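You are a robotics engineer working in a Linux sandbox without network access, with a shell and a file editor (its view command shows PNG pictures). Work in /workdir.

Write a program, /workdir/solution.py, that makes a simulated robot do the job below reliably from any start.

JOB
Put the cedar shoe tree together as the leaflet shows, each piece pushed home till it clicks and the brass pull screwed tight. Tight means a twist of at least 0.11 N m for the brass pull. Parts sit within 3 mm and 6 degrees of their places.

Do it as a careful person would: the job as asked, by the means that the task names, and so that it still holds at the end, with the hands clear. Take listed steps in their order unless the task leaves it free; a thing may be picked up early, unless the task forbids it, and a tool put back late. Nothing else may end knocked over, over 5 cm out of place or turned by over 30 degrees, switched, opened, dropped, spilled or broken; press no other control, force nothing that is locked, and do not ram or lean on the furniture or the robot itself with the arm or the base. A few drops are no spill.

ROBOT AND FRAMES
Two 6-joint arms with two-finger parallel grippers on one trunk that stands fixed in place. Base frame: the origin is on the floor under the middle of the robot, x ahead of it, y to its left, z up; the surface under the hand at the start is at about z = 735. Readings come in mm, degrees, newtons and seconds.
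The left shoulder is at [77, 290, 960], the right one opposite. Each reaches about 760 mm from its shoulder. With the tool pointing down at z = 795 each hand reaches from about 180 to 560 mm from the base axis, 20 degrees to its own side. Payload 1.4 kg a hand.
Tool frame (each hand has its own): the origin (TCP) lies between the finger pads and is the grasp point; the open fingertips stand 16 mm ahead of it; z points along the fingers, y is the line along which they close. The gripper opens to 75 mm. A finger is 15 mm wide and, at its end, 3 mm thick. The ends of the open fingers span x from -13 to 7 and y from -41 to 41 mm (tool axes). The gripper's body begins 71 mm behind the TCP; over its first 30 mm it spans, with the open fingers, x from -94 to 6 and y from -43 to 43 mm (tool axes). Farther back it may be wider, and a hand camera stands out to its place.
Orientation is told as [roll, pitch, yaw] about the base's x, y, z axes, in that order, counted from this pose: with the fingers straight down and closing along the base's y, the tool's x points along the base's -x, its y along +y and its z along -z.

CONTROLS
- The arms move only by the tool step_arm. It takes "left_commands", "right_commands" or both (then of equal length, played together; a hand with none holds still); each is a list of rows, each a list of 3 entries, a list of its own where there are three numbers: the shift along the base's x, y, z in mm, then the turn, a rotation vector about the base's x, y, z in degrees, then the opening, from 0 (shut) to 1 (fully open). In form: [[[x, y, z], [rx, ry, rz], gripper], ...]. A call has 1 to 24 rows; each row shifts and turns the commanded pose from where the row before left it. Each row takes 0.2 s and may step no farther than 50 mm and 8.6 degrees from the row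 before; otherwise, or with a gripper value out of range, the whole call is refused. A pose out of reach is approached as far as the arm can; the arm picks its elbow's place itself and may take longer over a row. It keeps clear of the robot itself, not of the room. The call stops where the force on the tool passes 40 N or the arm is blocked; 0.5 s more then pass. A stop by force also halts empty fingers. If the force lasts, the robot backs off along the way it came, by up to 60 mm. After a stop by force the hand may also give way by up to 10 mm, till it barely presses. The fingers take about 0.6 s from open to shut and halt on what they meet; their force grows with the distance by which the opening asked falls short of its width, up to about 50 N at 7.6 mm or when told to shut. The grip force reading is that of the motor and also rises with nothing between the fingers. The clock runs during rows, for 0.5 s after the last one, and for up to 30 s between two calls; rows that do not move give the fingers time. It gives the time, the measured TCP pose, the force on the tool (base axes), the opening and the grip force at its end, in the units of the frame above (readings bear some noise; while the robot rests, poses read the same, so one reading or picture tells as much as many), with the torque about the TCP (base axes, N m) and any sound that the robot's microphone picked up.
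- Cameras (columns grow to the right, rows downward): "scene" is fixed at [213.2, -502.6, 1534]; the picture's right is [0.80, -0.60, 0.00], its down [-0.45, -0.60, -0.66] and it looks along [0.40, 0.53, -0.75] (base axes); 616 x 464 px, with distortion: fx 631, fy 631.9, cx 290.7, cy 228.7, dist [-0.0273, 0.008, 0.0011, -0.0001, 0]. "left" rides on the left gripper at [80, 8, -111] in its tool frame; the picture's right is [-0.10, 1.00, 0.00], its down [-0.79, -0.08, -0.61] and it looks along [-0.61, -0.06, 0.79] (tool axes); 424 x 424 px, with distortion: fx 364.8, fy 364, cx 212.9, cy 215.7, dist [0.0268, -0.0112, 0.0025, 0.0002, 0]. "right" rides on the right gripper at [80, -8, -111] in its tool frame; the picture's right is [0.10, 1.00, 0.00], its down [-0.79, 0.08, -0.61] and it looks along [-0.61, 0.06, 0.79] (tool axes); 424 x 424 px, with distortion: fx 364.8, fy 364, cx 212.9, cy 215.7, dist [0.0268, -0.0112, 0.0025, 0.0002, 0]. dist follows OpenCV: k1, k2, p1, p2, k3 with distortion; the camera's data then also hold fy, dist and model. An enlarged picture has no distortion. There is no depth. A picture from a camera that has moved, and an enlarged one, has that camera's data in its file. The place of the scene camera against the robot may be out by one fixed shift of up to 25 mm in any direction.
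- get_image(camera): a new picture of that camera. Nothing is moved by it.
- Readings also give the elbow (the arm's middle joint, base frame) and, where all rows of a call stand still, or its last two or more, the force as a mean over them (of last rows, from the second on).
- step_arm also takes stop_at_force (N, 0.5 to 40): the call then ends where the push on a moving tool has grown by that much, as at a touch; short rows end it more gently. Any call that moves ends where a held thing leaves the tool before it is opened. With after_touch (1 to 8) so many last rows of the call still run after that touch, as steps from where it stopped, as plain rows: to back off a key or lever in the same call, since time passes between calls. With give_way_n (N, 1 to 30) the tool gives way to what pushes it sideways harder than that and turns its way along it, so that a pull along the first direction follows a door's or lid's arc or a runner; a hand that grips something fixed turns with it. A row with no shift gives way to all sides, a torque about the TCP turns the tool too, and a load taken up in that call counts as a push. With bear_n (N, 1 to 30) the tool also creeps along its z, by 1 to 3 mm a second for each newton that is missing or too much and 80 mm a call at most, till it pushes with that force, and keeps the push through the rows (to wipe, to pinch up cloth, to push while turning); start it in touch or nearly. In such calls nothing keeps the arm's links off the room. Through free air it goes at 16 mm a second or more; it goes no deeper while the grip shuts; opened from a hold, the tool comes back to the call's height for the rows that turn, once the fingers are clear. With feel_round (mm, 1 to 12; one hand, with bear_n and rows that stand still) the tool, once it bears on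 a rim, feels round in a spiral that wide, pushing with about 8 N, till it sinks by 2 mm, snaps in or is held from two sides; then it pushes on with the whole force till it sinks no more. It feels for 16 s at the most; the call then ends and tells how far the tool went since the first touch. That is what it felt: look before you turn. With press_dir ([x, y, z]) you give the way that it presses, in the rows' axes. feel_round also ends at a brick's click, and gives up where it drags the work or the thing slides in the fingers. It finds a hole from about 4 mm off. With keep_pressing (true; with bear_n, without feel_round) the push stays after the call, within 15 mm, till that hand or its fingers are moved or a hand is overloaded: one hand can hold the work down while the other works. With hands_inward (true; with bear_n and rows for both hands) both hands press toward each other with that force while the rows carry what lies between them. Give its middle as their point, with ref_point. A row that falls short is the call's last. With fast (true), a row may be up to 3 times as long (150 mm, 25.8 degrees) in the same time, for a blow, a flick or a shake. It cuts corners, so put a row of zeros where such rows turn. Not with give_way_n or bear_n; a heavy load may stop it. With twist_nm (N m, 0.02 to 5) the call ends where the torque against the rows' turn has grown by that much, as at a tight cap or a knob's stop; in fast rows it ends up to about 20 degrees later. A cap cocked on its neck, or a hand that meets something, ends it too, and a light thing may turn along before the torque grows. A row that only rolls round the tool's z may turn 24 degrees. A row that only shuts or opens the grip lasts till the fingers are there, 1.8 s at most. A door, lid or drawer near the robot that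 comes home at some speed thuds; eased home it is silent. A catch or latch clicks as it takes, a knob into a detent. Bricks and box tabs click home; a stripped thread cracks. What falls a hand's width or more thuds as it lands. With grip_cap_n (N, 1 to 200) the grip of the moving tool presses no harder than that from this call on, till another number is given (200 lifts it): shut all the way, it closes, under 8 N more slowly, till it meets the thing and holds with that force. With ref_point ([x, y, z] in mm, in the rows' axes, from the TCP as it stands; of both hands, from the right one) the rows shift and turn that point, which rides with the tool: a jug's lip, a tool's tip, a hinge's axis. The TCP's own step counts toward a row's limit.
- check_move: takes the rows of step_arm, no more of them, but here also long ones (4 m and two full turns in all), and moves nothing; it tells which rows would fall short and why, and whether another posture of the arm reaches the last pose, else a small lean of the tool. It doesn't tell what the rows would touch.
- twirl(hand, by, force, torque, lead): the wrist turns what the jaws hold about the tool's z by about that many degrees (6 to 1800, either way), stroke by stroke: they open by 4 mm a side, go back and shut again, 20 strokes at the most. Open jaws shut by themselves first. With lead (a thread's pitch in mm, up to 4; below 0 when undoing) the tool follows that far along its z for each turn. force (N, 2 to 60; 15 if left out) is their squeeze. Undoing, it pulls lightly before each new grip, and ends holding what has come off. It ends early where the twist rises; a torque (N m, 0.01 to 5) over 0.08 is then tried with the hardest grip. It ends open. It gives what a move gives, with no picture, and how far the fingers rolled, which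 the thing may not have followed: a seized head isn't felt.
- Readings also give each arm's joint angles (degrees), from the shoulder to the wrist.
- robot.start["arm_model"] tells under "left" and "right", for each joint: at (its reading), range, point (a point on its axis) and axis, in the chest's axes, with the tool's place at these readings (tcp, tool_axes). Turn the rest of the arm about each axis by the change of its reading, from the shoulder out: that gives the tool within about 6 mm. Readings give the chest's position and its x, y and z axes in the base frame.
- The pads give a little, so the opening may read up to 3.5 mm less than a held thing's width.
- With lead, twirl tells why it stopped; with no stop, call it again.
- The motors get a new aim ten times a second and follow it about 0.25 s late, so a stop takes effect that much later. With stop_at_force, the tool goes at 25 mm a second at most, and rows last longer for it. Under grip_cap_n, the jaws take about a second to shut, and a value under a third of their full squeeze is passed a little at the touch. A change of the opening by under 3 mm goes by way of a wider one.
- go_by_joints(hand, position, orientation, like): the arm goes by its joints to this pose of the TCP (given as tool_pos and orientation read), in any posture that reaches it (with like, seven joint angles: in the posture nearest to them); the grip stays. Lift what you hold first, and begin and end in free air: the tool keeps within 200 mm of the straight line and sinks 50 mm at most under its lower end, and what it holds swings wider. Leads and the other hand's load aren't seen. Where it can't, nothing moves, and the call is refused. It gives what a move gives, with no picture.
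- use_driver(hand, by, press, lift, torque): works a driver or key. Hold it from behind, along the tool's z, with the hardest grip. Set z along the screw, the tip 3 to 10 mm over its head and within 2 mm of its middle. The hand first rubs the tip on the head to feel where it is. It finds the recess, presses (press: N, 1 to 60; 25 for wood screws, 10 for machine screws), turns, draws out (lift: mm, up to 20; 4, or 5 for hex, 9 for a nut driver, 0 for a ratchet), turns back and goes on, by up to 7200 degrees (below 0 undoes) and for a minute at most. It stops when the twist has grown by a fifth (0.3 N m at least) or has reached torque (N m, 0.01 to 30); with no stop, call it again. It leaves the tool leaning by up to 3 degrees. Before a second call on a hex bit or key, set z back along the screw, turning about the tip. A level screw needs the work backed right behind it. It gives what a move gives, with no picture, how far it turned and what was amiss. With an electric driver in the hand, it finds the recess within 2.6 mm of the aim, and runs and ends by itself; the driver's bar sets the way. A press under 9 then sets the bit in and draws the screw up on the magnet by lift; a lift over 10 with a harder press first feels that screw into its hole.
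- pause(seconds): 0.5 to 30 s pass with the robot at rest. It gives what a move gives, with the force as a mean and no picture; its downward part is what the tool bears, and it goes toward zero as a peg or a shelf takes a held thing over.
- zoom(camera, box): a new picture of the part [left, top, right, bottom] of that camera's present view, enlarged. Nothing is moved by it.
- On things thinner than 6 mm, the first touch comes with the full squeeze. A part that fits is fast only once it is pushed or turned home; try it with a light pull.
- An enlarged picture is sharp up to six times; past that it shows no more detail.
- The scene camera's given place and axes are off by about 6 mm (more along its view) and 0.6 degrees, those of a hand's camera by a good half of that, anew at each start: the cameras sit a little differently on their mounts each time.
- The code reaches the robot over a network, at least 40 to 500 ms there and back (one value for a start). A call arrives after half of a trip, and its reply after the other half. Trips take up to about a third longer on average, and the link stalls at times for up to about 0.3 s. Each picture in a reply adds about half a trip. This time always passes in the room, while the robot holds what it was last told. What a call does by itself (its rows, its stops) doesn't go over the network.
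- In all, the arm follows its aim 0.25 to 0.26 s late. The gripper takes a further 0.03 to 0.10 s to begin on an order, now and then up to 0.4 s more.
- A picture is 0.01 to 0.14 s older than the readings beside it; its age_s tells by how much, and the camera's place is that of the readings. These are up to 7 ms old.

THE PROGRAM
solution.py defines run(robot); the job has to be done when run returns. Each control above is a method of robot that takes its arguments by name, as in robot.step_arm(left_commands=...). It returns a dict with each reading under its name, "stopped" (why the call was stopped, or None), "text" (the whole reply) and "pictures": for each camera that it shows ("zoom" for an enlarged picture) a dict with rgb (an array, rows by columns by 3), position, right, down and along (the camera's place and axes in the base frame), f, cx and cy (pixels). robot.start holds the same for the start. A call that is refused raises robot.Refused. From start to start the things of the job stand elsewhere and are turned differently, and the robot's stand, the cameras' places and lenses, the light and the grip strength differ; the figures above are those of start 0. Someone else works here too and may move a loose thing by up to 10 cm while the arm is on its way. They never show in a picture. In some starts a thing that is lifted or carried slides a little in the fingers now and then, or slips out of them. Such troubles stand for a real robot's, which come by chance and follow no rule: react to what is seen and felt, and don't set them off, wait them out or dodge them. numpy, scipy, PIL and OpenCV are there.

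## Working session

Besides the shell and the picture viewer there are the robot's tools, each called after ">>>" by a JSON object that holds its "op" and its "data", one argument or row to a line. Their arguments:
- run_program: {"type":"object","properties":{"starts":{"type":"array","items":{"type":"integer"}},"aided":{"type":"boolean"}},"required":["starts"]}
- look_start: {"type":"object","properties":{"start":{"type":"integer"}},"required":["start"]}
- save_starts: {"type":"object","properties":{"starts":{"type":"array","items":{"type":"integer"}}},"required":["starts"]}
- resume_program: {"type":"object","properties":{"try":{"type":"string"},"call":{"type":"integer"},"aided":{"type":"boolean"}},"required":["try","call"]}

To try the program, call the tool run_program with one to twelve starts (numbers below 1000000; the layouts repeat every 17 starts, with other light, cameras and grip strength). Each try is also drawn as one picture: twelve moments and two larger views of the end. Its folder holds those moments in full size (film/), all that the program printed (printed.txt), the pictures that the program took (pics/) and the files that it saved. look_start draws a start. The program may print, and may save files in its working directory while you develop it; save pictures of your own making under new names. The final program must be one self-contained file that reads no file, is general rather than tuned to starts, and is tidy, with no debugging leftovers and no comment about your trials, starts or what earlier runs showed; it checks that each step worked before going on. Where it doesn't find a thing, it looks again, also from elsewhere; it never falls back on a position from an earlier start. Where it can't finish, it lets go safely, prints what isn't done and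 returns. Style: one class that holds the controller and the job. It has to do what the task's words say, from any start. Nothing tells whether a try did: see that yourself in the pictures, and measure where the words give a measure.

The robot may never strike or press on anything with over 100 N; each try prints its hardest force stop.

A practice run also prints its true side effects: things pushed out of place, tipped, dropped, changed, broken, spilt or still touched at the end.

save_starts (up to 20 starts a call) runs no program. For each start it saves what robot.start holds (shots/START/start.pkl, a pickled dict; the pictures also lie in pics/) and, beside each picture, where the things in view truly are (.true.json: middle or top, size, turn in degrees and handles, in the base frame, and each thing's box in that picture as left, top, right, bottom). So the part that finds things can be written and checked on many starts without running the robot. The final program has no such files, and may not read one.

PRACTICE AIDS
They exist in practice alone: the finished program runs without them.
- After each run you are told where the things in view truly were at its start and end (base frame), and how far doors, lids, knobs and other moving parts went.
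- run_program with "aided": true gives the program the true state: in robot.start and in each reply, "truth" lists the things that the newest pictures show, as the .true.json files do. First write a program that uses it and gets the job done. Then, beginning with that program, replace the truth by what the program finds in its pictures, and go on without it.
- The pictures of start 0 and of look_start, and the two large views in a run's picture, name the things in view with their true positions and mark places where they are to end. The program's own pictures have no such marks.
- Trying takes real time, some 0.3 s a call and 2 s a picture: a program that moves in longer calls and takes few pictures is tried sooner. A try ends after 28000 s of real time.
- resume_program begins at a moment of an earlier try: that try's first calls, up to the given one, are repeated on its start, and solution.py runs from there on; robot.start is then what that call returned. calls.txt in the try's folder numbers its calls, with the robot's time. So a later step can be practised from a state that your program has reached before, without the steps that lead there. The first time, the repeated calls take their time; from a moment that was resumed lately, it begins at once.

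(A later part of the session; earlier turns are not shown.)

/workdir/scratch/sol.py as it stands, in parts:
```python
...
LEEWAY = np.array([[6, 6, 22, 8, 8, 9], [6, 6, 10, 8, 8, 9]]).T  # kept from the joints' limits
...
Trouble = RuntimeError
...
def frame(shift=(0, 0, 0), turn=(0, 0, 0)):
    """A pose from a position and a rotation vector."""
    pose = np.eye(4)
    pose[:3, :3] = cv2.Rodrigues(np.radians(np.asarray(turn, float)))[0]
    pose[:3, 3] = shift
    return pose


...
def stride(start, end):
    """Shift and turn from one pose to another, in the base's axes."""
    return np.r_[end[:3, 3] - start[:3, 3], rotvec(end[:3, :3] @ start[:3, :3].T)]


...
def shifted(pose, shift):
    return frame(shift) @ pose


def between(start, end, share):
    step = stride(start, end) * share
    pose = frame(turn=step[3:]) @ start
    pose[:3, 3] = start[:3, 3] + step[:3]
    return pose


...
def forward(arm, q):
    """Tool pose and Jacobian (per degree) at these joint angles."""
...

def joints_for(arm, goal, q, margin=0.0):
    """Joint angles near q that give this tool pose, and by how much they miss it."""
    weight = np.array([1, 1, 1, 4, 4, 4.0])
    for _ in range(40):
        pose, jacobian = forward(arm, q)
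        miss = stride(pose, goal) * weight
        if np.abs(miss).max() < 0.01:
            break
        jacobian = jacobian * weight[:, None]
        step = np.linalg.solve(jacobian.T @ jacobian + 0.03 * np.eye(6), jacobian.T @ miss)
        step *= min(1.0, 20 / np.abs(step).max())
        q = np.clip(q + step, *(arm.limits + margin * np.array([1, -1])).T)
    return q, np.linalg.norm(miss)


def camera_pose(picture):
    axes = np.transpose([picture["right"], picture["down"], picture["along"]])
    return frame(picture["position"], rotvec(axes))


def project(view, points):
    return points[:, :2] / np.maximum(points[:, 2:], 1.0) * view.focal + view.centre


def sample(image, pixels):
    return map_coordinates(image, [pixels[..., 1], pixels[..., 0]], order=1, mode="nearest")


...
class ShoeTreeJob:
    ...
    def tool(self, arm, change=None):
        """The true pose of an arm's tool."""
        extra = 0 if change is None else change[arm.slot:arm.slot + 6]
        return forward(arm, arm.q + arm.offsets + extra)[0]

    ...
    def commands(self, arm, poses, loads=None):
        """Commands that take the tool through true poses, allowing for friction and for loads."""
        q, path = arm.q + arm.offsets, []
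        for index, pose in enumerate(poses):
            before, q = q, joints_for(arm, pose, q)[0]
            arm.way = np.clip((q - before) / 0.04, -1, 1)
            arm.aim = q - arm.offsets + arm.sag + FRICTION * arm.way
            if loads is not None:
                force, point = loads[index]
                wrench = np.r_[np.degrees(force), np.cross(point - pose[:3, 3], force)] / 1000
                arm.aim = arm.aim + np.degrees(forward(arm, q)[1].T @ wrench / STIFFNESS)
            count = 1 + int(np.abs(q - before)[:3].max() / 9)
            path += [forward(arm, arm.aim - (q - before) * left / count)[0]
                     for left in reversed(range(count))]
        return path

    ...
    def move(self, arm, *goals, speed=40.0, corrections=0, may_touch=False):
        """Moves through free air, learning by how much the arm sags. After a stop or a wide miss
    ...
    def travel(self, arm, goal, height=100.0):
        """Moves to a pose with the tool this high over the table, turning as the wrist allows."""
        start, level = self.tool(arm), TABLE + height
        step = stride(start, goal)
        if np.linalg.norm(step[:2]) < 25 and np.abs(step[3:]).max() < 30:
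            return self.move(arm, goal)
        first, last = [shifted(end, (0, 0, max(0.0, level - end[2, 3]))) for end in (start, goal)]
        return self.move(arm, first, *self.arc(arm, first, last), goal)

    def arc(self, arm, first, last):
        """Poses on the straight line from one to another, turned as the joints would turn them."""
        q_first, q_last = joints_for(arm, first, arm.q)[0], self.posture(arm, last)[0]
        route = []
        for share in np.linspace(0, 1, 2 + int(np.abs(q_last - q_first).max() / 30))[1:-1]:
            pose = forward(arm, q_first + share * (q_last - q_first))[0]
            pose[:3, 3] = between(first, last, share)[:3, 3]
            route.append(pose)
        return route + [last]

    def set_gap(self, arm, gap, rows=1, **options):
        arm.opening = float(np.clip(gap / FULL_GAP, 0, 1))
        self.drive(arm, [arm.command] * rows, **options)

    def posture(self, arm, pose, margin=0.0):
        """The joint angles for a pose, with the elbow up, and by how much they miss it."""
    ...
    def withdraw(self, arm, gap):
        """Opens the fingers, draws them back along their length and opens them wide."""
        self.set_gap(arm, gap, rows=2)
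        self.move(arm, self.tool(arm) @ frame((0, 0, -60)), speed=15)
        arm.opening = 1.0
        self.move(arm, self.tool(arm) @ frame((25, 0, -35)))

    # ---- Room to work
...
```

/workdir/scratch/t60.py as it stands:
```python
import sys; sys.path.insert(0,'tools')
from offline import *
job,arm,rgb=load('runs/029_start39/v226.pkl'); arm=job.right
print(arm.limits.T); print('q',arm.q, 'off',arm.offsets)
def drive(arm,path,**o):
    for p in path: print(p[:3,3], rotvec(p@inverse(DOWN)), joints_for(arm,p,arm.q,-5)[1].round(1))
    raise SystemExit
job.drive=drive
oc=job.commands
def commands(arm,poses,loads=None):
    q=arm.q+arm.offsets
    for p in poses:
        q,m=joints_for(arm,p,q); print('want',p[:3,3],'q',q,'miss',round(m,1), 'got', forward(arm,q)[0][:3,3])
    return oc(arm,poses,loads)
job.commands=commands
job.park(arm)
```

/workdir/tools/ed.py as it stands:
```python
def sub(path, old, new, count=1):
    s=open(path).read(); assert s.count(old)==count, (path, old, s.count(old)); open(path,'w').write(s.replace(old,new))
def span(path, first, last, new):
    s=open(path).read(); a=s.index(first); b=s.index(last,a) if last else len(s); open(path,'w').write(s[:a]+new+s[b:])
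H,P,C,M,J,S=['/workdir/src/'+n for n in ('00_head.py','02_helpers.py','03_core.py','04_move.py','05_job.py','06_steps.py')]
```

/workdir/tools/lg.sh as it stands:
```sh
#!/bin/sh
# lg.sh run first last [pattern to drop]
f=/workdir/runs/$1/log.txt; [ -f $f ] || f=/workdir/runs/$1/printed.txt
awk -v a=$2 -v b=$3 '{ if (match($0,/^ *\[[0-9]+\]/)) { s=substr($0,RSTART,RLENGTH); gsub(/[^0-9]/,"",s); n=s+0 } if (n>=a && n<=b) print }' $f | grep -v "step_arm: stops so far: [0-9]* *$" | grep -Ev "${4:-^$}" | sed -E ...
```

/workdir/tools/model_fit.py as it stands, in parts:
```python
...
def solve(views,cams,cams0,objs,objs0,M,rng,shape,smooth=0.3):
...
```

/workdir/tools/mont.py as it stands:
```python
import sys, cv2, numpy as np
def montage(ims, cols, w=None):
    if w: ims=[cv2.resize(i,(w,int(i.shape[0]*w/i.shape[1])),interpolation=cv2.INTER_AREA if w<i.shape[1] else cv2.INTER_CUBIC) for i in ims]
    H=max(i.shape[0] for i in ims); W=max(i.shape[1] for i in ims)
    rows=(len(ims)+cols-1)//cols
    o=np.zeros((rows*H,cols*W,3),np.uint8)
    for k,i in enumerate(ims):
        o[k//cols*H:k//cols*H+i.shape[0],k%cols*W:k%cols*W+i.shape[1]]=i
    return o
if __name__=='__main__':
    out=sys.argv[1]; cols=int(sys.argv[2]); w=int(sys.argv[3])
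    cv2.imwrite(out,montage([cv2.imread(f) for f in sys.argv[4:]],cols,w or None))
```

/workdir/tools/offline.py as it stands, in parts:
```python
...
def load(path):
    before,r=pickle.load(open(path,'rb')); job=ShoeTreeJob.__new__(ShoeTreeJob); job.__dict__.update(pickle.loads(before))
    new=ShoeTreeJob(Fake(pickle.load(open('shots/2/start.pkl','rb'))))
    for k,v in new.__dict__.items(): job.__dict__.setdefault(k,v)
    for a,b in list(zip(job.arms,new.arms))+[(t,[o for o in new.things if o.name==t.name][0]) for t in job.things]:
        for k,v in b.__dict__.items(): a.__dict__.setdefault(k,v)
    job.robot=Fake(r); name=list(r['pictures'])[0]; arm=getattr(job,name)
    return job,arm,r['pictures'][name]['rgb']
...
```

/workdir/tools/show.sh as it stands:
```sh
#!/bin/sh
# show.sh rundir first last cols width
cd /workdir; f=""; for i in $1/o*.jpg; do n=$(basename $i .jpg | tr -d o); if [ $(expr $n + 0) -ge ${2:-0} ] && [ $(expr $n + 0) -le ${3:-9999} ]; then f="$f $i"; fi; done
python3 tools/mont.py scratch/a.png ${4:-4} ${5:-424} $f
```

```bash
cd /workdir; cat > scratch/e1.py <<'E'
import sys; sys.path.insert(0,'tools')
from ed import *
span(P,'def joints_for(','def camera_pose','''def joints_for(arm, goal, q, margin=0.0):
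    """Joint angles near q that come nearest to this tool pose, and by how much they miss it."""
    weight = np.array([1, 1, 1, 4, 4, 4.0])
    low, high = (arm.limits + margin * np.array([1, -1])).T
    q = np.clip(q, low, high)
    for _ in range(40):
        pose, jacobian = forward(arm, q)
        miss = stride(pose, goal) * weight
        jacobian, damping = jacobian * weight[:, None], 0.03 + 0.005 * np.linalg.norm(miss)
        for _ in range(3):
            step = np.linalg.solve(jacobian.T @ jacobian + damping * np.eye(6), jacobian.T @ miss)
            barred = ((q <= low) & (step < 0)) | ((q >= high) & (step > 0))
            if not barred.any():
                break
            jacobian[:, barred] = 0
        if np.abs(step).max() < 0.001:
            break
        q = np.clip(q + step * min(1.0, 20 / np.abs(step).max()), low, high)
    return q, np.linalg.norm(miss)


def attainable(arm, pose):
    """The nearest pose that the arm reaches from its present posture, short of its limits."""
    return forward(arm, joints_for(arm, pose, arm.q, LEEWAY - 3.0)[0])[0]


''')
sub(M,'''            before, q = q, joints_for(arm, pose, q)[0]
''','''            before, (q, miss) = q, joints_for(arm, pose, q)
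            if miss > 40:
                raise Trouble(f"the {arm.name} arm cannot go that way")
''')
sub(M,'''        first, last = [shifted(end, (0, 0, max(0.0, level - end[2, 3]))) for end in (start, goal)]
        return self.move(arm, first, *self.arc(arm, first, last), goal)
''','''        first, last = [shifted(end, (0, 0, max(0.0, level - end[2, 3]))) for end in (start, goal)]
        return self.move(arm, *self.arc(arm, first, last), goal)
''')
span(M,'    def arc(','    def set_gap','''    def arc(self, arm, first, last):
        """Poses within reach along the line from one to another, turned as the joints turn them."""
        q_first = joints_for(arm, first, arm.q, LEEWAY - 3.0)[0]
        q_last = self.posture(arm, last, LEEWAY - 3.0)[0]
        route = []
        for share in np.linspace(0, 1, 2 + int(np.abs(q_last - q_first).max() / 30)):
            q = q_first + share * (q_last - q_first)
            pose = forward(arm, q)[0]
            pose[:3, 3] = between(first, last, share)[:3, 3]
            route.append(attainable(arm, pose, q))
        return route

''')
sub(P,'''def attainable(arm, pose):
    """The nearest pose that the arm reaches from its present posture, short of its limits."""
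    return forward(arm, joints_for(arm, pose, arm.q, LEEWAY - 3.0)[0])[0]
''','''def attainable(arm, pose, q):
    """The nearest pose that the arm reaches from these joint angles, short of its limits."""
    return forward(arm, joints_for(arm, pose, q, LEEWAY - 3.0)[0])[0]
''')
sub(J,'''        self.move(arm, self.tool(arm) @ frame((0, 0, -60)), speed=15)
        arm.opening = 1.0
        self.move(arm, self.tool(arm) @ frame((25, 0, -35)))
''','''        self.move(arm, attainable(arm, self.tool(arm) @ frame((0, 0, -60)), arm.q), speed=15)
        arm.opening = 1.0
        self.move(arm, attainable(arm, self.tool(arm) @ frame((25, 0, -35)), arm.q))
''')
E
python scratch/e1.py; python scratch/t60.py; cat scratch/t13.py
```

```text
[[-148.  -88.    2.  -88.    2. -118.]
 [ 173.  118.  175.   88.  178.  118.]]
q [ 62.4  63.1  43.6  63.5 118.6  70.4] off [-0.2  0.1 -0.5  0.1 -1.4 -1.3]
want [343.  153.7 841.5] q [ 62.3  62.5  41.4  66.  117.2  69.1] miss 0.0 got [343.  153.7 841.5]
want [342.2 152.5 866.6] q [ 62.3  62.   36.7  71.  117.2  69.2] miss 0.0 got [342.2 152.5 866.6]
want [340.9 150.7 905.2] q [ 62.4  65.4  21.   83.  117.3  69.3] miss 0.0 got [340.9 150.7 905.2]
want [337.8 117.6 907.4] q [ 60.4  52.1  45.6  73.2 115.7  67.2] miss 0.0 got [337.8 117.6 907.4]
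want [334.7  84.5 909.6] q [ 58.3  44.8  57.9  69.7 114.1  64.8] miss 0.0 got [334.7  84.5 909.6]
want [331.6  51.4 911.8] q [ 56.   38.9  67.2  67.7 112.7  62.1] miss 0.0 got [331.6  51.4 911.8]
want [328.5  18.3 914. ] q [ 53.4  33.8  74.8  66.6 111.4  59.2] miss 0.0 got [328.5  18.3 914. ]
want [324.8 -15.8 916.2] q [ 50.2  27.9  83.3  64.2 109.5  55.5] miss 0.0 got [324.8 -15.8 916.2]
want [321.  -49.8 918.5] q [ 46.6  22.6  90.4  62.6 107.7  51.4] miss 0.0 got [321.  -49.8 918.5]
want [317.3 -83.8 920.7] q [ 42.6  17.9  96.4  61.7 106.   46.9] miss 0.0 got [317.3 -83.8 920.7]
want [ 313.5 -117.8  923. ] q [ 38.1  13.7 101.4  61.4 104.4  41.9] miss 0.0 got [ 313.5 -117.8  923. ]
want [ 309.8 -151.8  925.2] q [ 32.8   8.9 106.6  60.2 102.5  36.1] miss 0.0 got [ 309.8 -151.8  925.2]
want [ 306.1 -185.9  927.5] q [ 26.8   4.9 110.7  59.7 100.6  29.5] miss 0.0 got [ 306.1 -185.9  927.5]
want [ 302.3 -219.9  929.7] q [ 20.2   1.7 113.6  59.7  98.6  22.4] miss 0.0 got [ 302.3 -219.9  929.7]
want [ 298.6 -253.9  932. ] q [ 12.9  -0.5 115.4  60.2  96.7  14.7] miss 0.0 got [ 298.6 -253.9  932. ]
want [ 294.8 -287.9  934.2] q [  5.1  -2.7 117.   60.1  94.6   6.3] miss 0.0 got [ 294.8 -287.9  934.2]
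want [ 291.1 -322.   936.4] q [ -3.2  -3.6 117.4  60.5  92.4  -2.3] miss 0.0 got [ 291.1 -322.   936.4]
want [ 287.3 -356.   938.7] q [-11.5  -3.2 116.4  61.3  90.3 -11. ] miss 0.0 got [ 287.3 -356.   938.7]
want [ 285.3 -374.7  939.9] q [-16.   -2.4 115.4  61.9  89.2 -15.7] miss 0.0 got [ 285.3 -374.7  939.9]
want [ 284.4 -383.1  940.5] q [-17.9  -1.9 114.8  62.2  88.7 -17.8] miss 0.0 got [ 284.4 -383.1  940.5]
want [ 283.6 -390.   940.9] q [-19.5  -1.4 114.2  62.5  88.3 -19.5] miss 0.0 got [ 283.6 -390.   940.9]
[345.4 152.5 846.9] [ -2.1 -30.3 -10.8] 0.0
[344.2 151.4 872. ] [ -2.  -30.4 -10.9] 0.0
[343.5 151.2 885.4] [ -2.5 -30.2 -10.7] 0.0
[342.3 149.1 904.4] [ -2.4 -30.3 -10.8] 0.0
[344.8 139.  909.8] [ -2.4 -29.5 -10.6] 0.0
[343.6 127.7 910.4] [ -3.  -28.8 -10.4] 0.0
[341.  114.3 909.9] [ -3.5 -28.1 -10.2] 0.0
[339.8  98.  911.1] [ -4.4 -27.   -9.8] 0.0
[337.5  80.8 911.6] [ -5.2 -25.9  -9.5] 0.0
[336.2  64.3 912.8] [ -6.  -24.8  -9.2] 0.0
[334.   47.4 913.5] [ -6.8 -23.7  -8.8] 0.0
[330.5  14.1 915.3] [ -8.4 -21.5  -8.1] 0.0
[326.3 -20.1 917.2] [ -8.7 -19.3  -7.5] 0.0
[322.  -54.3 919. ] [ -9.  -17.2  -6.9] 0.0
[317.8 -88.4 920.9] [ -9.3 -15.   -6.4] 0.0
[ 313.5 -122.4  922.9] [ -9.6 -12.9  -5.8] 0.0
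[ 309.1 -156.4  924.8] [ -8.8 -11.4  -5.2] 0.0
[ 304.7 -190.3  926.8] [-8.  -9.8 -4.7] 0.0
[ 298.8 -224.6  929. ] [-7.4 -7.9 -4.1] 0.0
[ 294.3 -258.1  931.1] [-6.6 -6.3 -3.5] 0.0
[ 291.6 -291.3  933.1] [-5.2 -6.2 -3. ] 0.0
[ 285.6 -324.7  935.4] [-3.8 -5.3 -2.5] 0.0
[ 283.5 -358.3  937.2] [-2.4 -4.6 -2. ] 0.0
[ 281.2 -376.7  938.4] [-1.6 -4.3 -1.7] 0.0
[ 280.2 -385.   939. ] [-1.2 -4.2 -1.6] 0.0
[ 279.3 -391.8  939.5] [-0.9 -4.1 -1.5] 0.0
[ 279.3 -391.8  939.5] [-0.9 -4.1 -1.5] 0.0
[ 279.3 -391.8  939.5] [-0.9 -4.1 -1.5] 0.0
__import__('sys').path.insert(0,'tools'); __import__('sys').path.insert(0,'scratch')
import io,contextlib
with contextlib.redirect_stdout(io.StringIO()): from t2 import *
f=lambda p:None if p is None else (int(p[0,3]),int(p[1,3]),round(heading(p)))
class Dry(ShoeTreeJob):
    def pick(s,arm,thing,grip=None):
        G=s.plan_grasp(arm,thing,grip or thing.grip); s.notes.append(f'{arm.name[0]}:{thing.name.split()[0]}'+('NONE!' if G is None else str(np.round(twist(G.square,inverse(G.turn)@G.pose)[3:]).astype(int).tolist()).replace(' ','').replace('[0,0,0]','')))
    def put_down(s,thing,pose): s.lay(thing,pose); s.notes.append(str(f(pose)).replace(' ',''))
def layout(s):
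    P=truth(s); j=Dry(Fake(pickle.load(open(f'shots/{s}/start.pkl','rb')))); j.notes=[]
    j.toe.pose,j.wing.pose,j.heel.pose,j.pull.pose=P['toe'],P['wing'],P['heel'],on_table(*P['pull'][:2,3],0)
    for t,y in zip(j.tubes,(20,-20)):
        R=P['rest']; R=R if heading(R)<0 else R@frame(turn=(0,0,180)); t.pose=R@frame((0,y,18)); j.beds[t.name]=apply(t.pose,BED)
    T={}
    for c in('scene','left','right'):
        for t in json.load(open(f'shots/{s}/pics/000_{c}.true.json'))['things']: T[t['name']]=t
    for n,t in T.items():
        if n in('pin block','tie bar','knurled nut','tube rest'):
            c,z=t['centre'],t['size']; j.surveyed|=room(on_table(c[0],c[1],t['yaw']),[(-z[0]/2,z[0]/2,-z[1]/2,z[1]/2)],CELLS)<0
    return j
def dry(j):
    j.stage(j.wing,WING_WORK); j.pick(j.right,j.wing); j.attach(j.wing,WING_SEAT); j.toe.grip=PAIR_GRIP
    for t,q in list(zip(j.tubes,TUBE_SEATS))+[(j.heel,HEEL_SEAT)]:
        j.stage(t,REAR_WORK); j.pick(j.left,t); j.attach(t,q)
        if j.plan_grasp(j.right,j.toe,STEADY_GRIP) is None: j.notes.append('STEADY NONE!')
if __name__=='__main__':
  for s in range(17):
    j=layout(s); t0=time.time()
    try:
        dry(j); j.stage(j.pull,REAR_WORK); j.ready_pull(); j.pick(j.left,j.pull)
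        yaws=[yaw for yaw in range(-120,51,10) if j.reachable(j.left,j.over_stud(9,yaw)@hand_pose((0,0,0),0),spare=-3)]; j.notes.append(f'{min(yaws)}..{max(yaws)}')
    except Trouble as e: j.notes.append(str(e))
    print(s,*j.notes,round(time.time()-t0,1))
```

```bash
cd /workdir; cat scratch/t2.py | head -20; time python scratch/t13.py
```

```text
__import__('sys').path.insert(0,'tools')
from offline import *
st=pickle.load(open('shots/6/start.pkl','rb')); job=ShoeTreeJob(Fake(st))
arm=job.right
for q in([0,40,120,30,90,0],[0,60,60,80,90,0],[0,70,40,88,90,0],[0,80,20,88,90,0],[0,40,120,30,90,50],[-30,40,120,30,90,0]):
    T=forward(arm,np.array(q,float))[0]; print(q,T[:3,3],T[:3,2],heading(T@DOWN))
def truth(s):
    T={}
    for c in('scene','left','right'):
        for t in json.load(open(f'shots/{s}/pics/000_{c}.true.json'))['things']: T[t['name']]=t
    P={}
    for n,k,dy,c in(('toe','cedar toe block',78.3,(58,13,0)),('wing','cedar side wing',-40.7,(51,-27.4,0)),('heel','cedar heel block',-113.5,(-31.4,1.4,0)),('rest','tube rest',0,(0,0,0)),('pull','brass pull',0,(0,0,0))):
        t=T[k]; P[n]=on_table(*t['centre'][:2],t['yaw']+dy)@frame(-np.array(c))
    return P
if __name__=='__main__':
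  for s in range(17):
    P=truth(s); out=[]
    for n,arm,tip,yaw,leans in(('toe',job.right,(37,11.5,6),180,(25,)),('wing',job.right,(33,-28.5,15),180,(20,)),('heel',job.left,(-25,0,12),0,(25,)),('rest',job.left,(-10,20,9),0,(25,)),('rest',job.left,(-10,-20,9),0,(25,))):
        ok=[]
        for lean in leans:
0 r:toe (296,-80,-90) r:side l:first l:second l:heel[-8,0,2] r:brass (384,160,40) l:brass -120..50 0.7
1 r:toe (328,180,-90) r:side l:first l:second l:heel r:brass (432,100,-10) l:brass -120..50 1.0
2 r:toe (328,-80,-90) r:side l:first[-4,0,1] l:second l:heel r:brass (416,20,20) l:brass -120..50 0.8
3 r:toe[4,0,-1] (304,-100,-90) r:side l:first l:second l:heel r:brass (400,-60,40) l:brass -120..50 0.7
4 r:toe (328,-80,-90) r:side l:first[-8,0,3] l:second l:heel r:brass (408,60,20) l:brass -120..50 0.8
5 r:toe (304,180,-90) r:side l:first l:second l:heel r:brass (408,120,-10) l:brass -120..50 1.5
6 r:toe (320,-140,-98) r:side[4,0,11] l:first[-2,0,-6] l:second[-2,0,-6] l:heel r:brass (416,0,20) l:brass -120..50 1.4
7 r:toe[7,0,-3] (312,-100,-90) r:side[3,0,12] l:first l:second l:heel[-1,0,-6] r:brass (408,120,20) l:brass -120..50 0.8
8 r:toe[4,0,-1] (328,-80,-90) r:side[4,0,11] l:first[-19,0,7] l:second[-11,0,4] l:heel[-8,0,2] r:brass (432,0,20) l:brass -120..50 1.1
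9 r:toe (304,40,-90) r:side l:first l:second l:heel r:brass (400,-60,60) l:brass -120..50 0.7
10 r:toe (328,160,-90) r:side l:first l:second l:heel r:brass (432,20,20) l:brass -120..50 0.6
11 r:toe[7,0,-3] (328,-80,-90) r:side l:first[-4,0,1] l:second l:heel r:brass (400,80,50) l:brass -120..50 0.8
12 r:toe (312,-80,-90) r:side l:first l:second l:heel r:brass (400,100,40) l:brass -120..50 0.7
13 r:toe (328,-80,-90) r:side[1,0,6] l:first[-8,0,3] l:second l:heel r:brass (408,60,20) l:brass -120..50 0.8
14 r:toe (296,-80,-90) r:side l:first l:second l:heel r:brass (408,140,20) l:brass -120..50 0.7
15 r:toe (328,180,-90) r:side l:first l:second l:heel[-11,1,-9] r:brass (448,60,20) l:brass -120..50 0.8
16 r:toe (320,160,-90) r:side l:first l:second l:heel r:brass (432,120,20) l:brass -120..50 0.7
real	0m15.040s
user	0m15.174s
sys	0m0.047s
```

```bash
cd /workdir; W=150 tools/lg.sh 029_start35 205 240 "track"; ls runs/029_start35/film; cat runs/029_start35/printed.txt | tail -30
```

```text
[205] thrust 4.0 0.0 -> [-17.4 -0.1 0.5 -0. -0.2 -0.2] F [-0.9, -0.2, 0.2]
[206] thrust 4.0 0.0 -> [-13.8 -1.2 -0.1 -0.4 -0.1 -0.1] F [-1.0, 0.4, -0.4]
[207] thrust 4.0 0.0 -> [-9.6 -2. 0. -0.6 -0. -0.1] F [0.5, -0.1, -0.7]
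[208] thrust 4.0 0.0 -> [-6.1 -1.2 0.3 -0.2 -0.1 -0.1] F [0.1, -0.3, -0.4]
[209] thrust 4.0 0.0 -> [-2.5 -1.1 -0.2 -0.3 -0.1 -0.2] F [-1.1, 0.3, -1.6]
[210] thrust 4.0 0.0 -> [1.5 -0.8 0.5 -0.2 0.3 -0.3] F [0.4, 0.1, -0.4]
[211] thrust 4.0 0.0 -> [2.6 -1.5 0. -0.4 0.2 0.1] F [1.4, 2.6, 2.8]
 [212] step_arm: heard: snap 
[212] thrust 4.0 1.5 -> [4. -1.2 0.1 -0.4 0.5 -0.] F [-0.7, 4.4, -0.3]
[213] thrust 0.0 4.5 -> [4.1 -0.4 0.2 0.1 -0.1 -0.1] F [0.7, 2.7, 1.0]
[214] thrust 0.0 0.0 -> [3.2 -1.6 -0. -0.3 0.1 -0.2] F [-1.1, 0.8, -0.7]
[215] gap left 23.8 -> 23.8 force 0.2
[216] move left to [320.4 247.7 836.2] miss [1.1 0.2 1.5 -0.2 -0.3 -0.3]
[217] move left to [321.2 283.5 861.8] miss [0.7 -0.7 0. 0.1 -0.4 -0.3]
[218] move right to [320.5 78.9 818.3] miss [0.1 -1.4 -1.6 0.1 0.2 -0.]
[219] move right to [283.6 -390. 940.9] miss [0.3 0.7 0. 0.2 -0.1 -0.1]
[219] CHECKPOINT heel_block t 382.8
[219] PICK left heel block
[220] move left to [482.5 169.8 850.4] miss [0.7 -0.9 -0. -0. 0. 0.2]
[222] move left to [465.2 143.3 821.3] miss [-2.5 -0.1 -0.5 0.2 0.3 0.1]
[225] move left to [464.5 142.5 816.4] miss [-1.9 -1.1 0. 0.3 0.2 -0.1]
[226] move left to [458.3 132.9 762.7] miss [0.3 0.5 0.7 -0.1 0.1 -0.1]
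[227] gap left 0 -> 51.0 force 35.1
 [230] step_arm: stopped in row 9 (left hand): the held thing left the tool
Trouble with the heel block: the heel block has slipped out of the fingers.
[230] RECOVER
[231] move left to [283.6 390. 940.9] miss [2.5 -0.4 1.8 0.8 -0.4 -0.1]
[232] move left to [312.3 184.3 969.5] miss [0.1 -1.5 -2.4 -0.1 0.3 0.1]
[234] move left to [283.6 390. 940.9] miss [-1.7 0.5 -0.9 -0.2 0.4 -0.2]
[235] move right to [342.2 -221.3 984.9] miss [-0.7 -0.9 1.3 0. 0.1 -0.2]
[236] detect right toe block: False 
[237] move left to [318.4 157.8 986.7] miss [0.5 -1.3 0. 0. -0.1 0.]
[239] move left to [283.6 390. 940.9] miss [0.4 0.5 0.2 0.1 -0.2 -0.1]
[240] move right to [342.6 -367.3 982.] miss [-0.4 0.3 -0.9 -0.4 0.1 -0.3]
00_0s.png
01_40s.png
02_65s.png
03_99s.png
04_143s.png
05_178s.png
06_254s.png
07_315s.png
08_433s.png
09_598s.png
10_666s.png
11_760s.png
Trouble with the side wing: the side wing does not go onto its pins.
Trouble with the heel block: the heel block has slipped out of the fingers.
Trouble with the heel block: the heel block is not to be found.
Trouble with the heel block: the heel block is not to be found.
Trouble with the heel block: the heel block is not to be found.
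Trouble with the heel block: the heel block is not to be found.
Trouble with the heel block: the heel block is not to be found.
RuntimeError: the heel block is not to be found
    if (s.robot.last['t'] > globals().get('LIMIT', 900) or s.mishaps > 6) and among(s.pull, s.things): raise V
ValueError: dev limit
[400] CHECKPOINT end t 759.8
```

```bash
cd /workdir; W=170 tools/lg.sh 029_start38 98 124 "xxx"; python - <<'E'
import pickle,numpy as np
L=pickle.load(open('runs/029_start38/log.pkl','rb'))
for i in range(100,130):
    n,k,r=L[i-1]
    tr=[(t['name'],t['centre'],t.get('yaw')) for t in r.get('truth') or [] if 'tube' in t['name'] and 'rest' not in t['name']]
    print(i,n,r.get('t'),r.get('left_tool_pos'),r.get('left_finger_gap'),tr)
E
```

```text
[98] track right toe block: True q=[0.83, 0.82] shown=0.99 n=185 [3.9 -2.9 -2.9 -0.5 -0.7 0.] vs truth [-3.8 2. 0.] 
[98] track right first tube held: None q=[0.68] shown=0.74 n=20 
[99] move right to [325.4 -216.7 818.] miss [0.8 0.4 2.3 -0. -0. -0.]
[100] track right toe block: True q=[0.84, 0.83] shown=0.98 n=215 [0.6 0.9 1. 0.2 0.1 -0.] vs truth [-4. 1.5 0.] 
[100] track right first tube held: None q=[0.73] shown=0.79 n=23 
[101] move right to [325.3 -214.1 814.1] miss [0.2 0.7 0.5 0.1 0.1 -0.]
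[102] move right to [325.2 -186.4 778.6] miss [0.8 0.1 -1.1 0. 0.1 0.2]
[103] move right to [325.2 -186.4 778.6] miss [1. -0.4 0.3 -0.1 -0.3 -0.]
[104] move right to [325.2 -186.4 778.6] miss [0.5 0.4 -0.1 -0. 0.1 -0.]
 [106] step_arm: stopped in row 8 (left hand): the held thing left the tool
Trouble with the first tube: the first tube has slipped out of the fingers.
[106] RECOVER
[107] gap right 36.0 -> 35.9 force 0.0
[108] move right to [325.5 -222.1 820.2] miss [0.8 -2.9 -2.3 -0.9 -0.4 -0.2]
[109] move right to [326.3 -266.1 830.6] miss [-1. -0.5 0.2 -0.2 -0. 0.1]
[110] move right to [283.6 -390. 940.9] miss [-1. -0.7 -0.9 0.7 -0. -0.3]
[111] gap left 10.0 -> 9.9 force 0.0
 [112] step_arm: heard: thud, thud 
[112] move left to [326.2 30.4 816.6] miss [0.5 -0.9 0.6 0.2 -0.2 0.2]
[113] move left to [326.2 64.8 841.7] miss [0.2 1.4 -1. -0.2 -0. -0.1]
[114] move left to [283.6 390. 940.9] miss [0.5 0.9 0.7 -0.3 0. 0.]
[115] move right to [249.7 -89. 975.3] miss [-1.5 1.9 1.2 0.1 0.2 -0.]
[116] track right toe block: True q=[0.99] shown=0.54 n=117 [-7.4 -0.5 0.2 -0. 0.8 -0.] vs truth [-5.4 0.6 0.] 
[116] track right heel block: True q=[0.95] shown=1.00 n=92 [-0.6 4.2 -0.5 -0.2 -0. -0.9] vs truth [-0.8 0.1 0.] 
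[116] track right second tube: True q=[1.0] shown=0.60 n=43 [-0.6 0. -0.8 -0.1 -0. 0.2] 
[117] move right to [342.1 -221.2 984.9] miss [-2.6 -0.3 -1. 0.3 0.2 -0.2]
[118] track right toe block: True q=[1.0] shown=0.40 n=88 [5. 0.2 -2.8 -0.1 -0.3 -0.1] vs truth [-7.4 0.3 0.] 
[118] track right second tube: True q=[0.93] shown=0.84 n=58 [-0.8 -0.3 -1.9 -0. -0.2 0.1] 
[119] move left to [318.2 158.1 986.8] miss [-1.5 1.5 -0.5 -0.2 0.1 -0.]
[120] track left toe block: True q=[1.0] shown=0.40 n=52 [-5.9 -3.7 -6.8 -0.5 0.8 -0.3] vs truth [-6.9 -0.5 0.] 
[120] track left heel block: True q=[0.99] shown=1.00 n=130 [2.1 2.8 -2.5 0. -0. 0.1] vs truth [-0.5 -1.2 0.] 
[120] track left second tube: True q=[1.0] shown=1.00 n=90 [0.5 -0.2 0.6 0.1 -0. -0.2] 
[121] move left to [283.6 390. 940.9] miss [0.8 1. 0.6 0.3 -0.3 -0.4]
[122] move right to [342.4 -367.2 982.1] miss [-0.5 -1. -0.5 -0.1 -0.1 -0.]
[123] track right toe block: None q=[0.0] shown=0.00 n=0 
[123] detect right toe block: False 
[124] move right to [340.1 -167.7 1008.9] miss [-1.8 1.3 1.1 0. 0.1 0.3]
100 get_image None None None [('brass tube', [524.0, 75.0, 753.0], -7.0), ('brass tube', [331.0, 15.0, 817.0], -3.0)]
101 step_arm 190.5 [332.3, 22.4, 825.0] 7.8 [('brass tube', [524.0, 75.0, 753.0], -7.0), ('brass tube', [331.0, 15.0, 817.0], -3.0)]
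102 step_arm 192.4 [332.3, 22.5, 825.0] 7.8 [('brass tube', [524.0, 75.0, 753.0], -7.0), ('brass tube', [331.0, 15.0, 817.0], -3.0)]
103 step_arm 193.7 [332.3, 22.5, 825.0] 7.8 [('brass tube', [524.0, 75.0, 753.0], -7.0), ('brass tube', [331.0, 15.0, 817.0], -3.0)]
104 step_arm 195.0 [332.3, 22.5, 825.0] 7.8 [('brass tube', [524.0, 75.0, 753.0], -7.0), ('brass tube', [331.0, 15.0, 817.0], -3.0)]
105 step_arm 197.1 [332.3, 22.5, 825.0] 7.8 [('brass tube', [524.0, 75.0, 753.0], -7.0), ('brass tube', [330.0, 15.0, 817.0], -3.0)]
106 step_arm 199.7 [332.3, 1.8, 762.5] 0.0 [('brass tube', [524.0, 75.0, 753.0], -7.0), ('brass tube', [326.0, 2.0, 739.0], -176.0)]
107 step_arm 201.0 [332.3, 1.8, 762.4] 0.0 [('brass tube', [524.0, 75.0, 753.0], -7.0), ('brass tube', [326.0, 2.0, 739.0], -176.0)]
108 step_arm 203.1 [332.3, 1.8, 762.4] 0.0 [('brass tube', [524.0, 75.0, 753.0], -7.0), ('brass tube', [326.0, 2.0, 739.0], -176.0)]
109 step_arm 205.0 [332.3, 1.8, 762.4] 0.0 [('brass tube', [524.0, 75.0, 753.0], -7.0), ('brass tube', [326.0, 2.0, 739.0], -176.0)]
110 step_arm 210.0 [332.3, 1.7, 762.4] 0.0 [('brass tube', [524.0, 75.0, 753.0], -7.0), ('brass tube', [326.0, 2.0, 739.0], -176.0)]
111 step_arm 211.3 [332.5, 1.8, 762.5] 9.9 [('brass tube', [524.0, 75.0, 753.0], -7.0), ('brass tube', [213.0, -6.0, 740.0], 4.0)]
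112 step_arm 213.6 [332.9, 21.7, 820.1] 9.9 [('brass tube', [524.0, 75.0, 753.0], -7.0), ('brass tube', [81.0, -104.0, 144.0], -28.0)]
113 step_arm 215.5 [333.2, 59.0, 843.8] 74.9 [('brass tube', [524.0, 75.0, 753.0], -7.0), ('brass tube', [81.0, -104.0, 144.0], -28.0)]
114 step_arm 220.4 [292.4, 393.3, 944.4] 74.9 [('brass tube', [524.0, 75.0, 753.0], -7.0), ('brass tube', [81.0, -104.0, 144.0], -28.0)]
115 step_arm 224.0 [292.4, 393.3, 944.5] 74.9 [('brass tube', [524.0, 75.0, 753.0], -7.0), ('brass tube', [81.0, -104.0, 144.0], -28.0)]
116 get_image None None None [('brass tube', [524.0, 75.0, 753.0], -7.0), ('brass tube', [81.0, -104.0, 144.0], -28.0)]
117 step_arm 227.4 [292.5, 393.4, 944.5] 74.9 [('brass tube', [524.0, 75.0, 753.0], -7.0), ('brass tube', [81.0, -104.0, 144.0], -28.0)]
118 get_image None None None [('brass tube', [524.0, 75.0, 753.0], -7.0), ('brass tube', [81.0, -104.0, 144.0], -28.0)]
119 step_arm 231.1 [323.8, 156.4, 990.2] 74.9 [('brass tube', [524.0, 75.0, 753.0], -7.0), ('brass tube', [81.0, -104.0, 144.0], -28.0)]
120 get_image None None None [('brass tube', [524.0, 75.0, 753.0], -7.0), ('brass tube', [81.0, -104.0, 144.0], -28.0)]
121 step_arm 234.6 [291.4, 394.2, 939.7] 74.9 [('brass tube', [524.0, 75.0, 753.0], -7.0), ('brass tube', [81.0, -104.0, 144.0], -28.0)]
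122 step_arm 237.4 [291.4, 394.3, 939.7] 74.9 [('brass tube', [524.0, 75.0, 753.0], -7.0), ('brass tube', [81.0, -104.0, 144.0], -28.0)]
123 get_image None None None [('brass tube', [524.0, 75.0, 753.0], -7.0), ('brass tube', [81.0, -104.0, 144.0], -28.0)]
124 step_arm 241.1 [291.4, 394.3, 939.7] 74.9 [('brass tube', [524.0, 75.0, 753.0], -7.0), ('brass tube', [81.0, -104.0, 144.0], -28.0)]
125 get_image None None None [('brass tube', [524.0, 75.0, 753.0], -7.0), ('brass tube', [81.0, -104.0, 144.0], -28.0)]
126 step_arm 244.2 [291.4, 394.4, 939.7] 74.9 [('brass tube', [524.0, 75.0, 753.0], -7.0), ('brass tube', [81.0, -104.0, 144.0], -28.0)]
127 get_image None None None [('brass tube', [524.0, 75.0, 753.0], -7.0), ('brass tube', [81.0, -104.0, 144.0], -28.0)]
128 step_arm 247.6 [360.9, 210.8, 999.3] 74.9 [('brass tube', [524.0, 75.0, 753.0], -7.0), ('brass tube', [81.0, -104.0, 144.0], -28.0)]
129 get_image None None None [('brass tube', [524.0, 75.0, 753.0], -7.0), ('brass tube', [81.0, -104.0, 144.0], -28.0)]
```

```bash
cd /workdir; grep -l "slipped" runs/*/log.txt; python - <<'E'
import pickle,numpy as np,glob
for f in sorted(glob.glob('runs/*/log.pkl')):
    try: L=pickle.load(open(f,'rb'))
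    except Exception: continue
    for i,(n,k,r) in enumerate(L):
        if r.get('stopped') and 'left the tool' in r['stopped']:
            a='left' if 'left_commands' in k else 'right'
            print(f,i+1,r['t'],r['stopped'],r[a+'_tool_pos'],r[a+'_finger_gap'], 'before',[ (x[2].get(a+'_tool_pos'),x[2].get(a+'_finger_gap')) for x in L[i-3:i] if 't' in x[2] and a+'_tool_pos' in x[2]][-1:])
E
tail -25 runs/029_start35/result.txt 2>/dev/null; ls runs/029_start35 | grep -v '^[vo][0-9]'
```

```text
runs/027_start25/log.txt
runs/029_start35/log.txt
runs/029_start38/log.txt
calls.txt
cp_end.pkl
cp_first_tube.pkl
cp_heel_block.pkl
cp_second_tube.pkl
cp_side_wing.pkl
film
film.png
log.pkl
log.txt
pics
printed.txt
solution.pyTraceback (most recent call last):
  File "<stdin>", line 5, in <module>
ValueError: too many values to unpack (expected 3)
```

```bash
cd /workdir; python - <<'E'
import pickle,numpy as np,glob
for f in sorted(glob.glob('runs/02[4-9]*/log.pkl')):
    try: L=pickle.load(open(f,'rb'))
    except Exception: continue
    for i,e in enumerate(L):
        if len(e)!=3: continue
        n,k,r=e
        if r.get('stopped') and 'left the tool' in r['stopped']:
            a='left' if 'left_commands' in k else 'right'
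            print(f,i+1,r['t'],r['stopped'],r[a+'_tool_pos'],r[a+'_finger_gap'], 'before',[ (x[2].get('t'),x[2].get(a+'_tool_pos'),x[2].get(a+'_finger_gap')) for x in L[i-3:i] if 't' in x[2] and a+'_tool_pos' in x[2]][-1:])
            print([row[0] for row in k[a+'_commands']])
L=pickle.load(open('runs/029_start35/log.pkl','rb'))
for i in (228,229,230,231,233,250,300):
    print(i,[t for t in L[i-1][2].get('truth') or [] if 'heel' in t['name']])
E
ls runs | tail -60 | tr '\n' ' '
```

```text
runs/024_start2/log.pkl 345 542.8 stopped in row 14 (right hand): the held thing left the tool; the commanded pose is now the measured one [402.9, -274.3, 838.0] 0.0 before [(539.2, [435.4, -463.4, 763.0], 23.5)]
[[1.1, -1.6, 29.4], [-0.2, 0.2, 24.9], [-0.3, 0.1, 24.9], [-15.3, 0.1, -2.9], [-12.1, -0.2, -0.4], [-12.1, -0.3, -0.4], [2.4, 30.2, 0.4], [0.3, 29.5, -0.0], [0.4, 29.5, 0.0], [0.4, 29.6, 0.1], [0.4, 29.6, 0.2], [0.4, 29.7, 0.1], [2.2, 29.9, -1.2], [-0.6, 29.7, -0.1], [-0.5, 29.6, -0.2], [0.2, 29.7, 0.2], [0.1, 29.8, 0.2], [0.1, 29.7, 0.2], [0.1, 29.8, 0.1], [0.1, 29.7, 0.2], [0.0, 29.7, 0.1], [0.0, 29.7, 0.2], [0.1, 22.3, 0.1], [-0.0, 7.4, 0.1]]
runs/026_start18/log.pkl 104 165.7 stopped in row 8 (left hand): the held thing left the tool; the commanded pose is now the measured one [306.8, 266.2, 764.1] 0.3 before [(163.2, [307.6, 281.5, 825.4], 7.7)]
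[[-2.4, -4.6, -14.8], [-0.8, -3.0, -13.2], [-0.8, -3.1, -13.1], [-0.8, -3.1, -13.2], [-0.4, -1.7, -7.2], [-0.3, -1.3, -5.9], [-0.0, -0.0, 0.0], [-0.0, -0.0, 0.0]]
runs/026_start25/log.pkl 17 31.9 stopped in row 9 (right hand): the held thing left the tool; the commanded pose is now the measured one [570.2, -232.4, 817.9] 2.0 before [(29.0, [598.2, -234.5, 754.5], 52.6)]
[[2.2, -1.8, 14.4], [0.1, 0.0, 15.0], [0.3, 0.0, 23.0], [0.3, 0.1, 23.0], [-9.4, 1.3, -1.8], [-10.3, -0.1, 0.0], [-12.0, -0.3, -0.4], [-14.5, 0.0, 0.4], [-16.1, -0.2, -0.2], [-14.7, -0.0, 0.3], [-15.8, -0.2, -0.1], [-14.8, -0.0, 0.3], [-15.5, -0.3, -0.1], [-14.9, 0.0, 0.3], [-15.3, -0.2, -0.1], [-30.2, -0.2, 0.2], [-30.2, -0.3, 0.1], [-30.0, -0.3, 0.1], [-30.0, -0.3, 0.1], [1.8, 26.7, -1.3], [0.2, 26.4, -0.1], [0.2, 26.5, -0.2], [0.1, 14.7, -0.1], [0.1, 6.5, -0.1]]
runs/027_start17/log.pkl 318 477.3 stopped in row 3 (right hand): the held thing left the tool; the commanded pose is now the measured one [300.2, -194.5, 773.0] 30.5 before [(476.2, [300.2, -194.8, 762.5], 29.8)]
[[21.5, 9.6, 25.3], [0.4, 0.1, 10.9], [0.4, 0.1, 10.9], [0.2, 0.0, 6.0], [0.2, 0.0, 5.0], [-0.0, 0.0, -0.0], [-0.0, 0.0, -0.0]]
runs/027_start25/log.pkl 357 624.4 stopped in row 12 (right hand): the held thing left the tool; the commanded pose is now the measured one [396.8, -292.2, 782.2] 0.0 before [(621.2, [511.9, -397.5, 754.4], 23.8)]
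[[1.5, -2.1, 15.2], [-0.0, 0.0, 18.4], [-30.3, -0.5, -1.8], [-28.5, 0.2, 0.1], [-28.4, 0.1, -0.0], [-28.4, 0.3, -0.0], [-0.3, 29.8, -0.2], [-0.4, 28.1, -0.1], [-0.3, 28.1, 0.0], [-0.3, 28.1, -0.0], [1.3, 28.3, -1.9], [-0.1, 28.2, -0.1], [-1.7, 27.9, -0.5], [-0.0, 28.2, -0.1], [0.0, 28.2, -0.1], [0.1, 28.3, -0.1], [0.0, 28.4, -0.1], [0.1, 28.4, -0.2], [0.1, 28.5, -0.1], [0.1, 28.6, -0.2], [0.0, 28.6, -0.1], [0.1, 15.7, -0.1], [0.0, 7.1, -0.1], [0.0, 5.8, 0.0]]
runs/028_start25/log.pkl 141 933.9 stopped in row 6 (right hand): the held thing left the tool; the commanded pose is now the measured one [343.5, 20.9, 805.8] 34.7 before [(932.2, [345.2, 16.6, 812.6], 34.7)]
[[-1.5, 5.4, -10.4], [0.4, -1.0, 1.9], [-0.2, 0.2, 0.1], [0.2, -0.3, 1.1], [-0.2, 0.1, 1.6], [-0.3, 0.1, -0.0], [-0.3, 0.0, -0.0], [-0.2, 0.1, -0.0], [-0.3, -0.1, -0.1], [-0.3, -0.0, 0.0], [-0.3, -0.1, -0.0], [-0.2, -0.1, -0.1], [-0.3, -0.2, -0.0], [-0.2, -0.2, -0.1], [-0.2, -0.2, -0.1], [-0.1, -0.2, -0.0], [-0.0, 0.0, -0.0], [-0.0, 0.0, -0.0]]
runs/029_start35/log.pkl 230 398.1 stopped in row 9 (left hand): the held thing left the tool; the commanded pose is now the measured one [401.1, 114.5, 841.6] 9.5 before [(394.7, [467.4, 108.0, 766.2], 51.0)]
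[[5.5, -0.0, 14.3], [-0.2, 0.1, 16.6], [-0.4, 0.2, 25.6], [-0.3, 0.1, 25.7], [-15.5, -0.3, -2.2], [-14.1, 1.4, -0.4], [-27.3, 2.8, -0.3], [-27.6, 2.0, -0.4], [-27.7, 1.8, -0.4], [-27.7, 1.7, -0.4], [1.6, 31.2, -0.4], [0.5, 30.4, -0.2], [-1.1, 31.1, -0.4], [0.1, 30.5, -0.2], [-0.0, 30.5, -0.1], [-0.3, 31.0, 0.0], [1.6, 16.9, -1.0], [-0.1, 7.4, -0.0], [-0.1, 6.1, -0.0], [-0.0, 0.0, -0.0], [-0.0, 0.0, -0.0]]
runs/029_start38/log.pkl 106 199.7 stopped in row 8 (left hand): the held thing left the tool; the commanded pose is now the measured one [332.3, 1.8, 762.5] 0.0 before [(197.1, [332.3, 22.5, 825.0], 7.8)]
[[-2.7, -2.8, -19.1], [-0.2, -3.9, -13.1], [-0.2, -3.8, -13.0], [-0.2, -3.9, -13.0], [1.7, -4.2, -5.6], [0.5, -2.4, -5.5], [-0.0, 0.0, 0.0], [-0.0, 0.0, 0.0]]
228 [{'name': 'cedar heel block', 'centre': [467.0, 130.0, 760.0], 'size': [50.0, 53.0, 59.0], 'yaw': -34.0, 'tilt': 90, 'foot_top_z': [735.0, 785.0]}]
229 [{'name': 'cedar heel block', 'centre': [467.0, 130.0, 760.0], 'size': [50.0, 53.0, 59.0], 'yaw': -35.0, 'tilt': 90, 'foot_top_z': [735.0, 785.0]}]
230 [{'name': 'cedar heel block', 'centre': [525.0, 128.0, 758.0], 'size': [50.0, 53.0, 59.0], 'yaw': 70.0, 'tilt': 102, 'foot_top_z': [724.0, 792.0]}]
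231 [{'name': 'cedar heel block', 'centre': [525.0, 128.0, 758.0], 'size': [50.0, 53.0, 59.0], 'yaw': 70.0, 'tilt': 102, 'foot_top_z': [724.0, 792.0]}]
233 [{'name': 'cedar heel block', 'centre': [525.0, 128.0, 758.0], 'size': [50.0, 53.0, 59.0], 'yaw': 70.0, 'tilt': 102, 'foot_top_z': [724.0, 792.0]}]
250 [{'name': 'cedar heel block', 'centre': [525.0, 128.0, 758.0], 'size': [50.0, 53.0, 59.0], 'yaw': 70.0, 'tilt': 102, 'foot_top_z': [724.0, 792.0]}]
300 [{'name': 'cedar heel block', 'centre': [525.0, 128.0, 758.0], 'size': [50.0, 53.0, 59.0], 'yaw': 70.0, 'tilt': 102, 'foot_top_z': [724.0, 792.0]}]
015_start2 016_start2 017_start2 018_start2 019_start2 020_start2 021_start2 022_start2 023_start2 024_start2 024_start3 025_start0 025_start1 025_start10 025_start11 025_start12 025_start3 025_start4 025_start5 025_start6 025_start7 025_start8 025_start9 026_start11 026_start18 026_start2 026_start23 026_start24 026_start25 026_start27 026_start3 026_start30 026_start32 026_start33 026_start5 027_start17 027_start18 027_start21 027_start25 027_start26 027_start29 027_start30 027_start31 027_start44 027_start49 027_start5 027_start50 028_start25 029_start34 029_start35 029_start36 029_start37 029_start38 029_start39 029_start40 029_start41 029_start42 029_start45 029_start47 029_start66 
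```

```bash
cd /workdir; tools/show.sh runs/029_start35 226 238 3 1500
```

```text
(no output)
```

View /workdir/scratch/a.png

```text
read_image /workdir/scratch/a.png failed: ret.returncode=1, ret.stderr=b'convert: the picture is 4500x3000 pixels; each side may be at most 4096\n'
```

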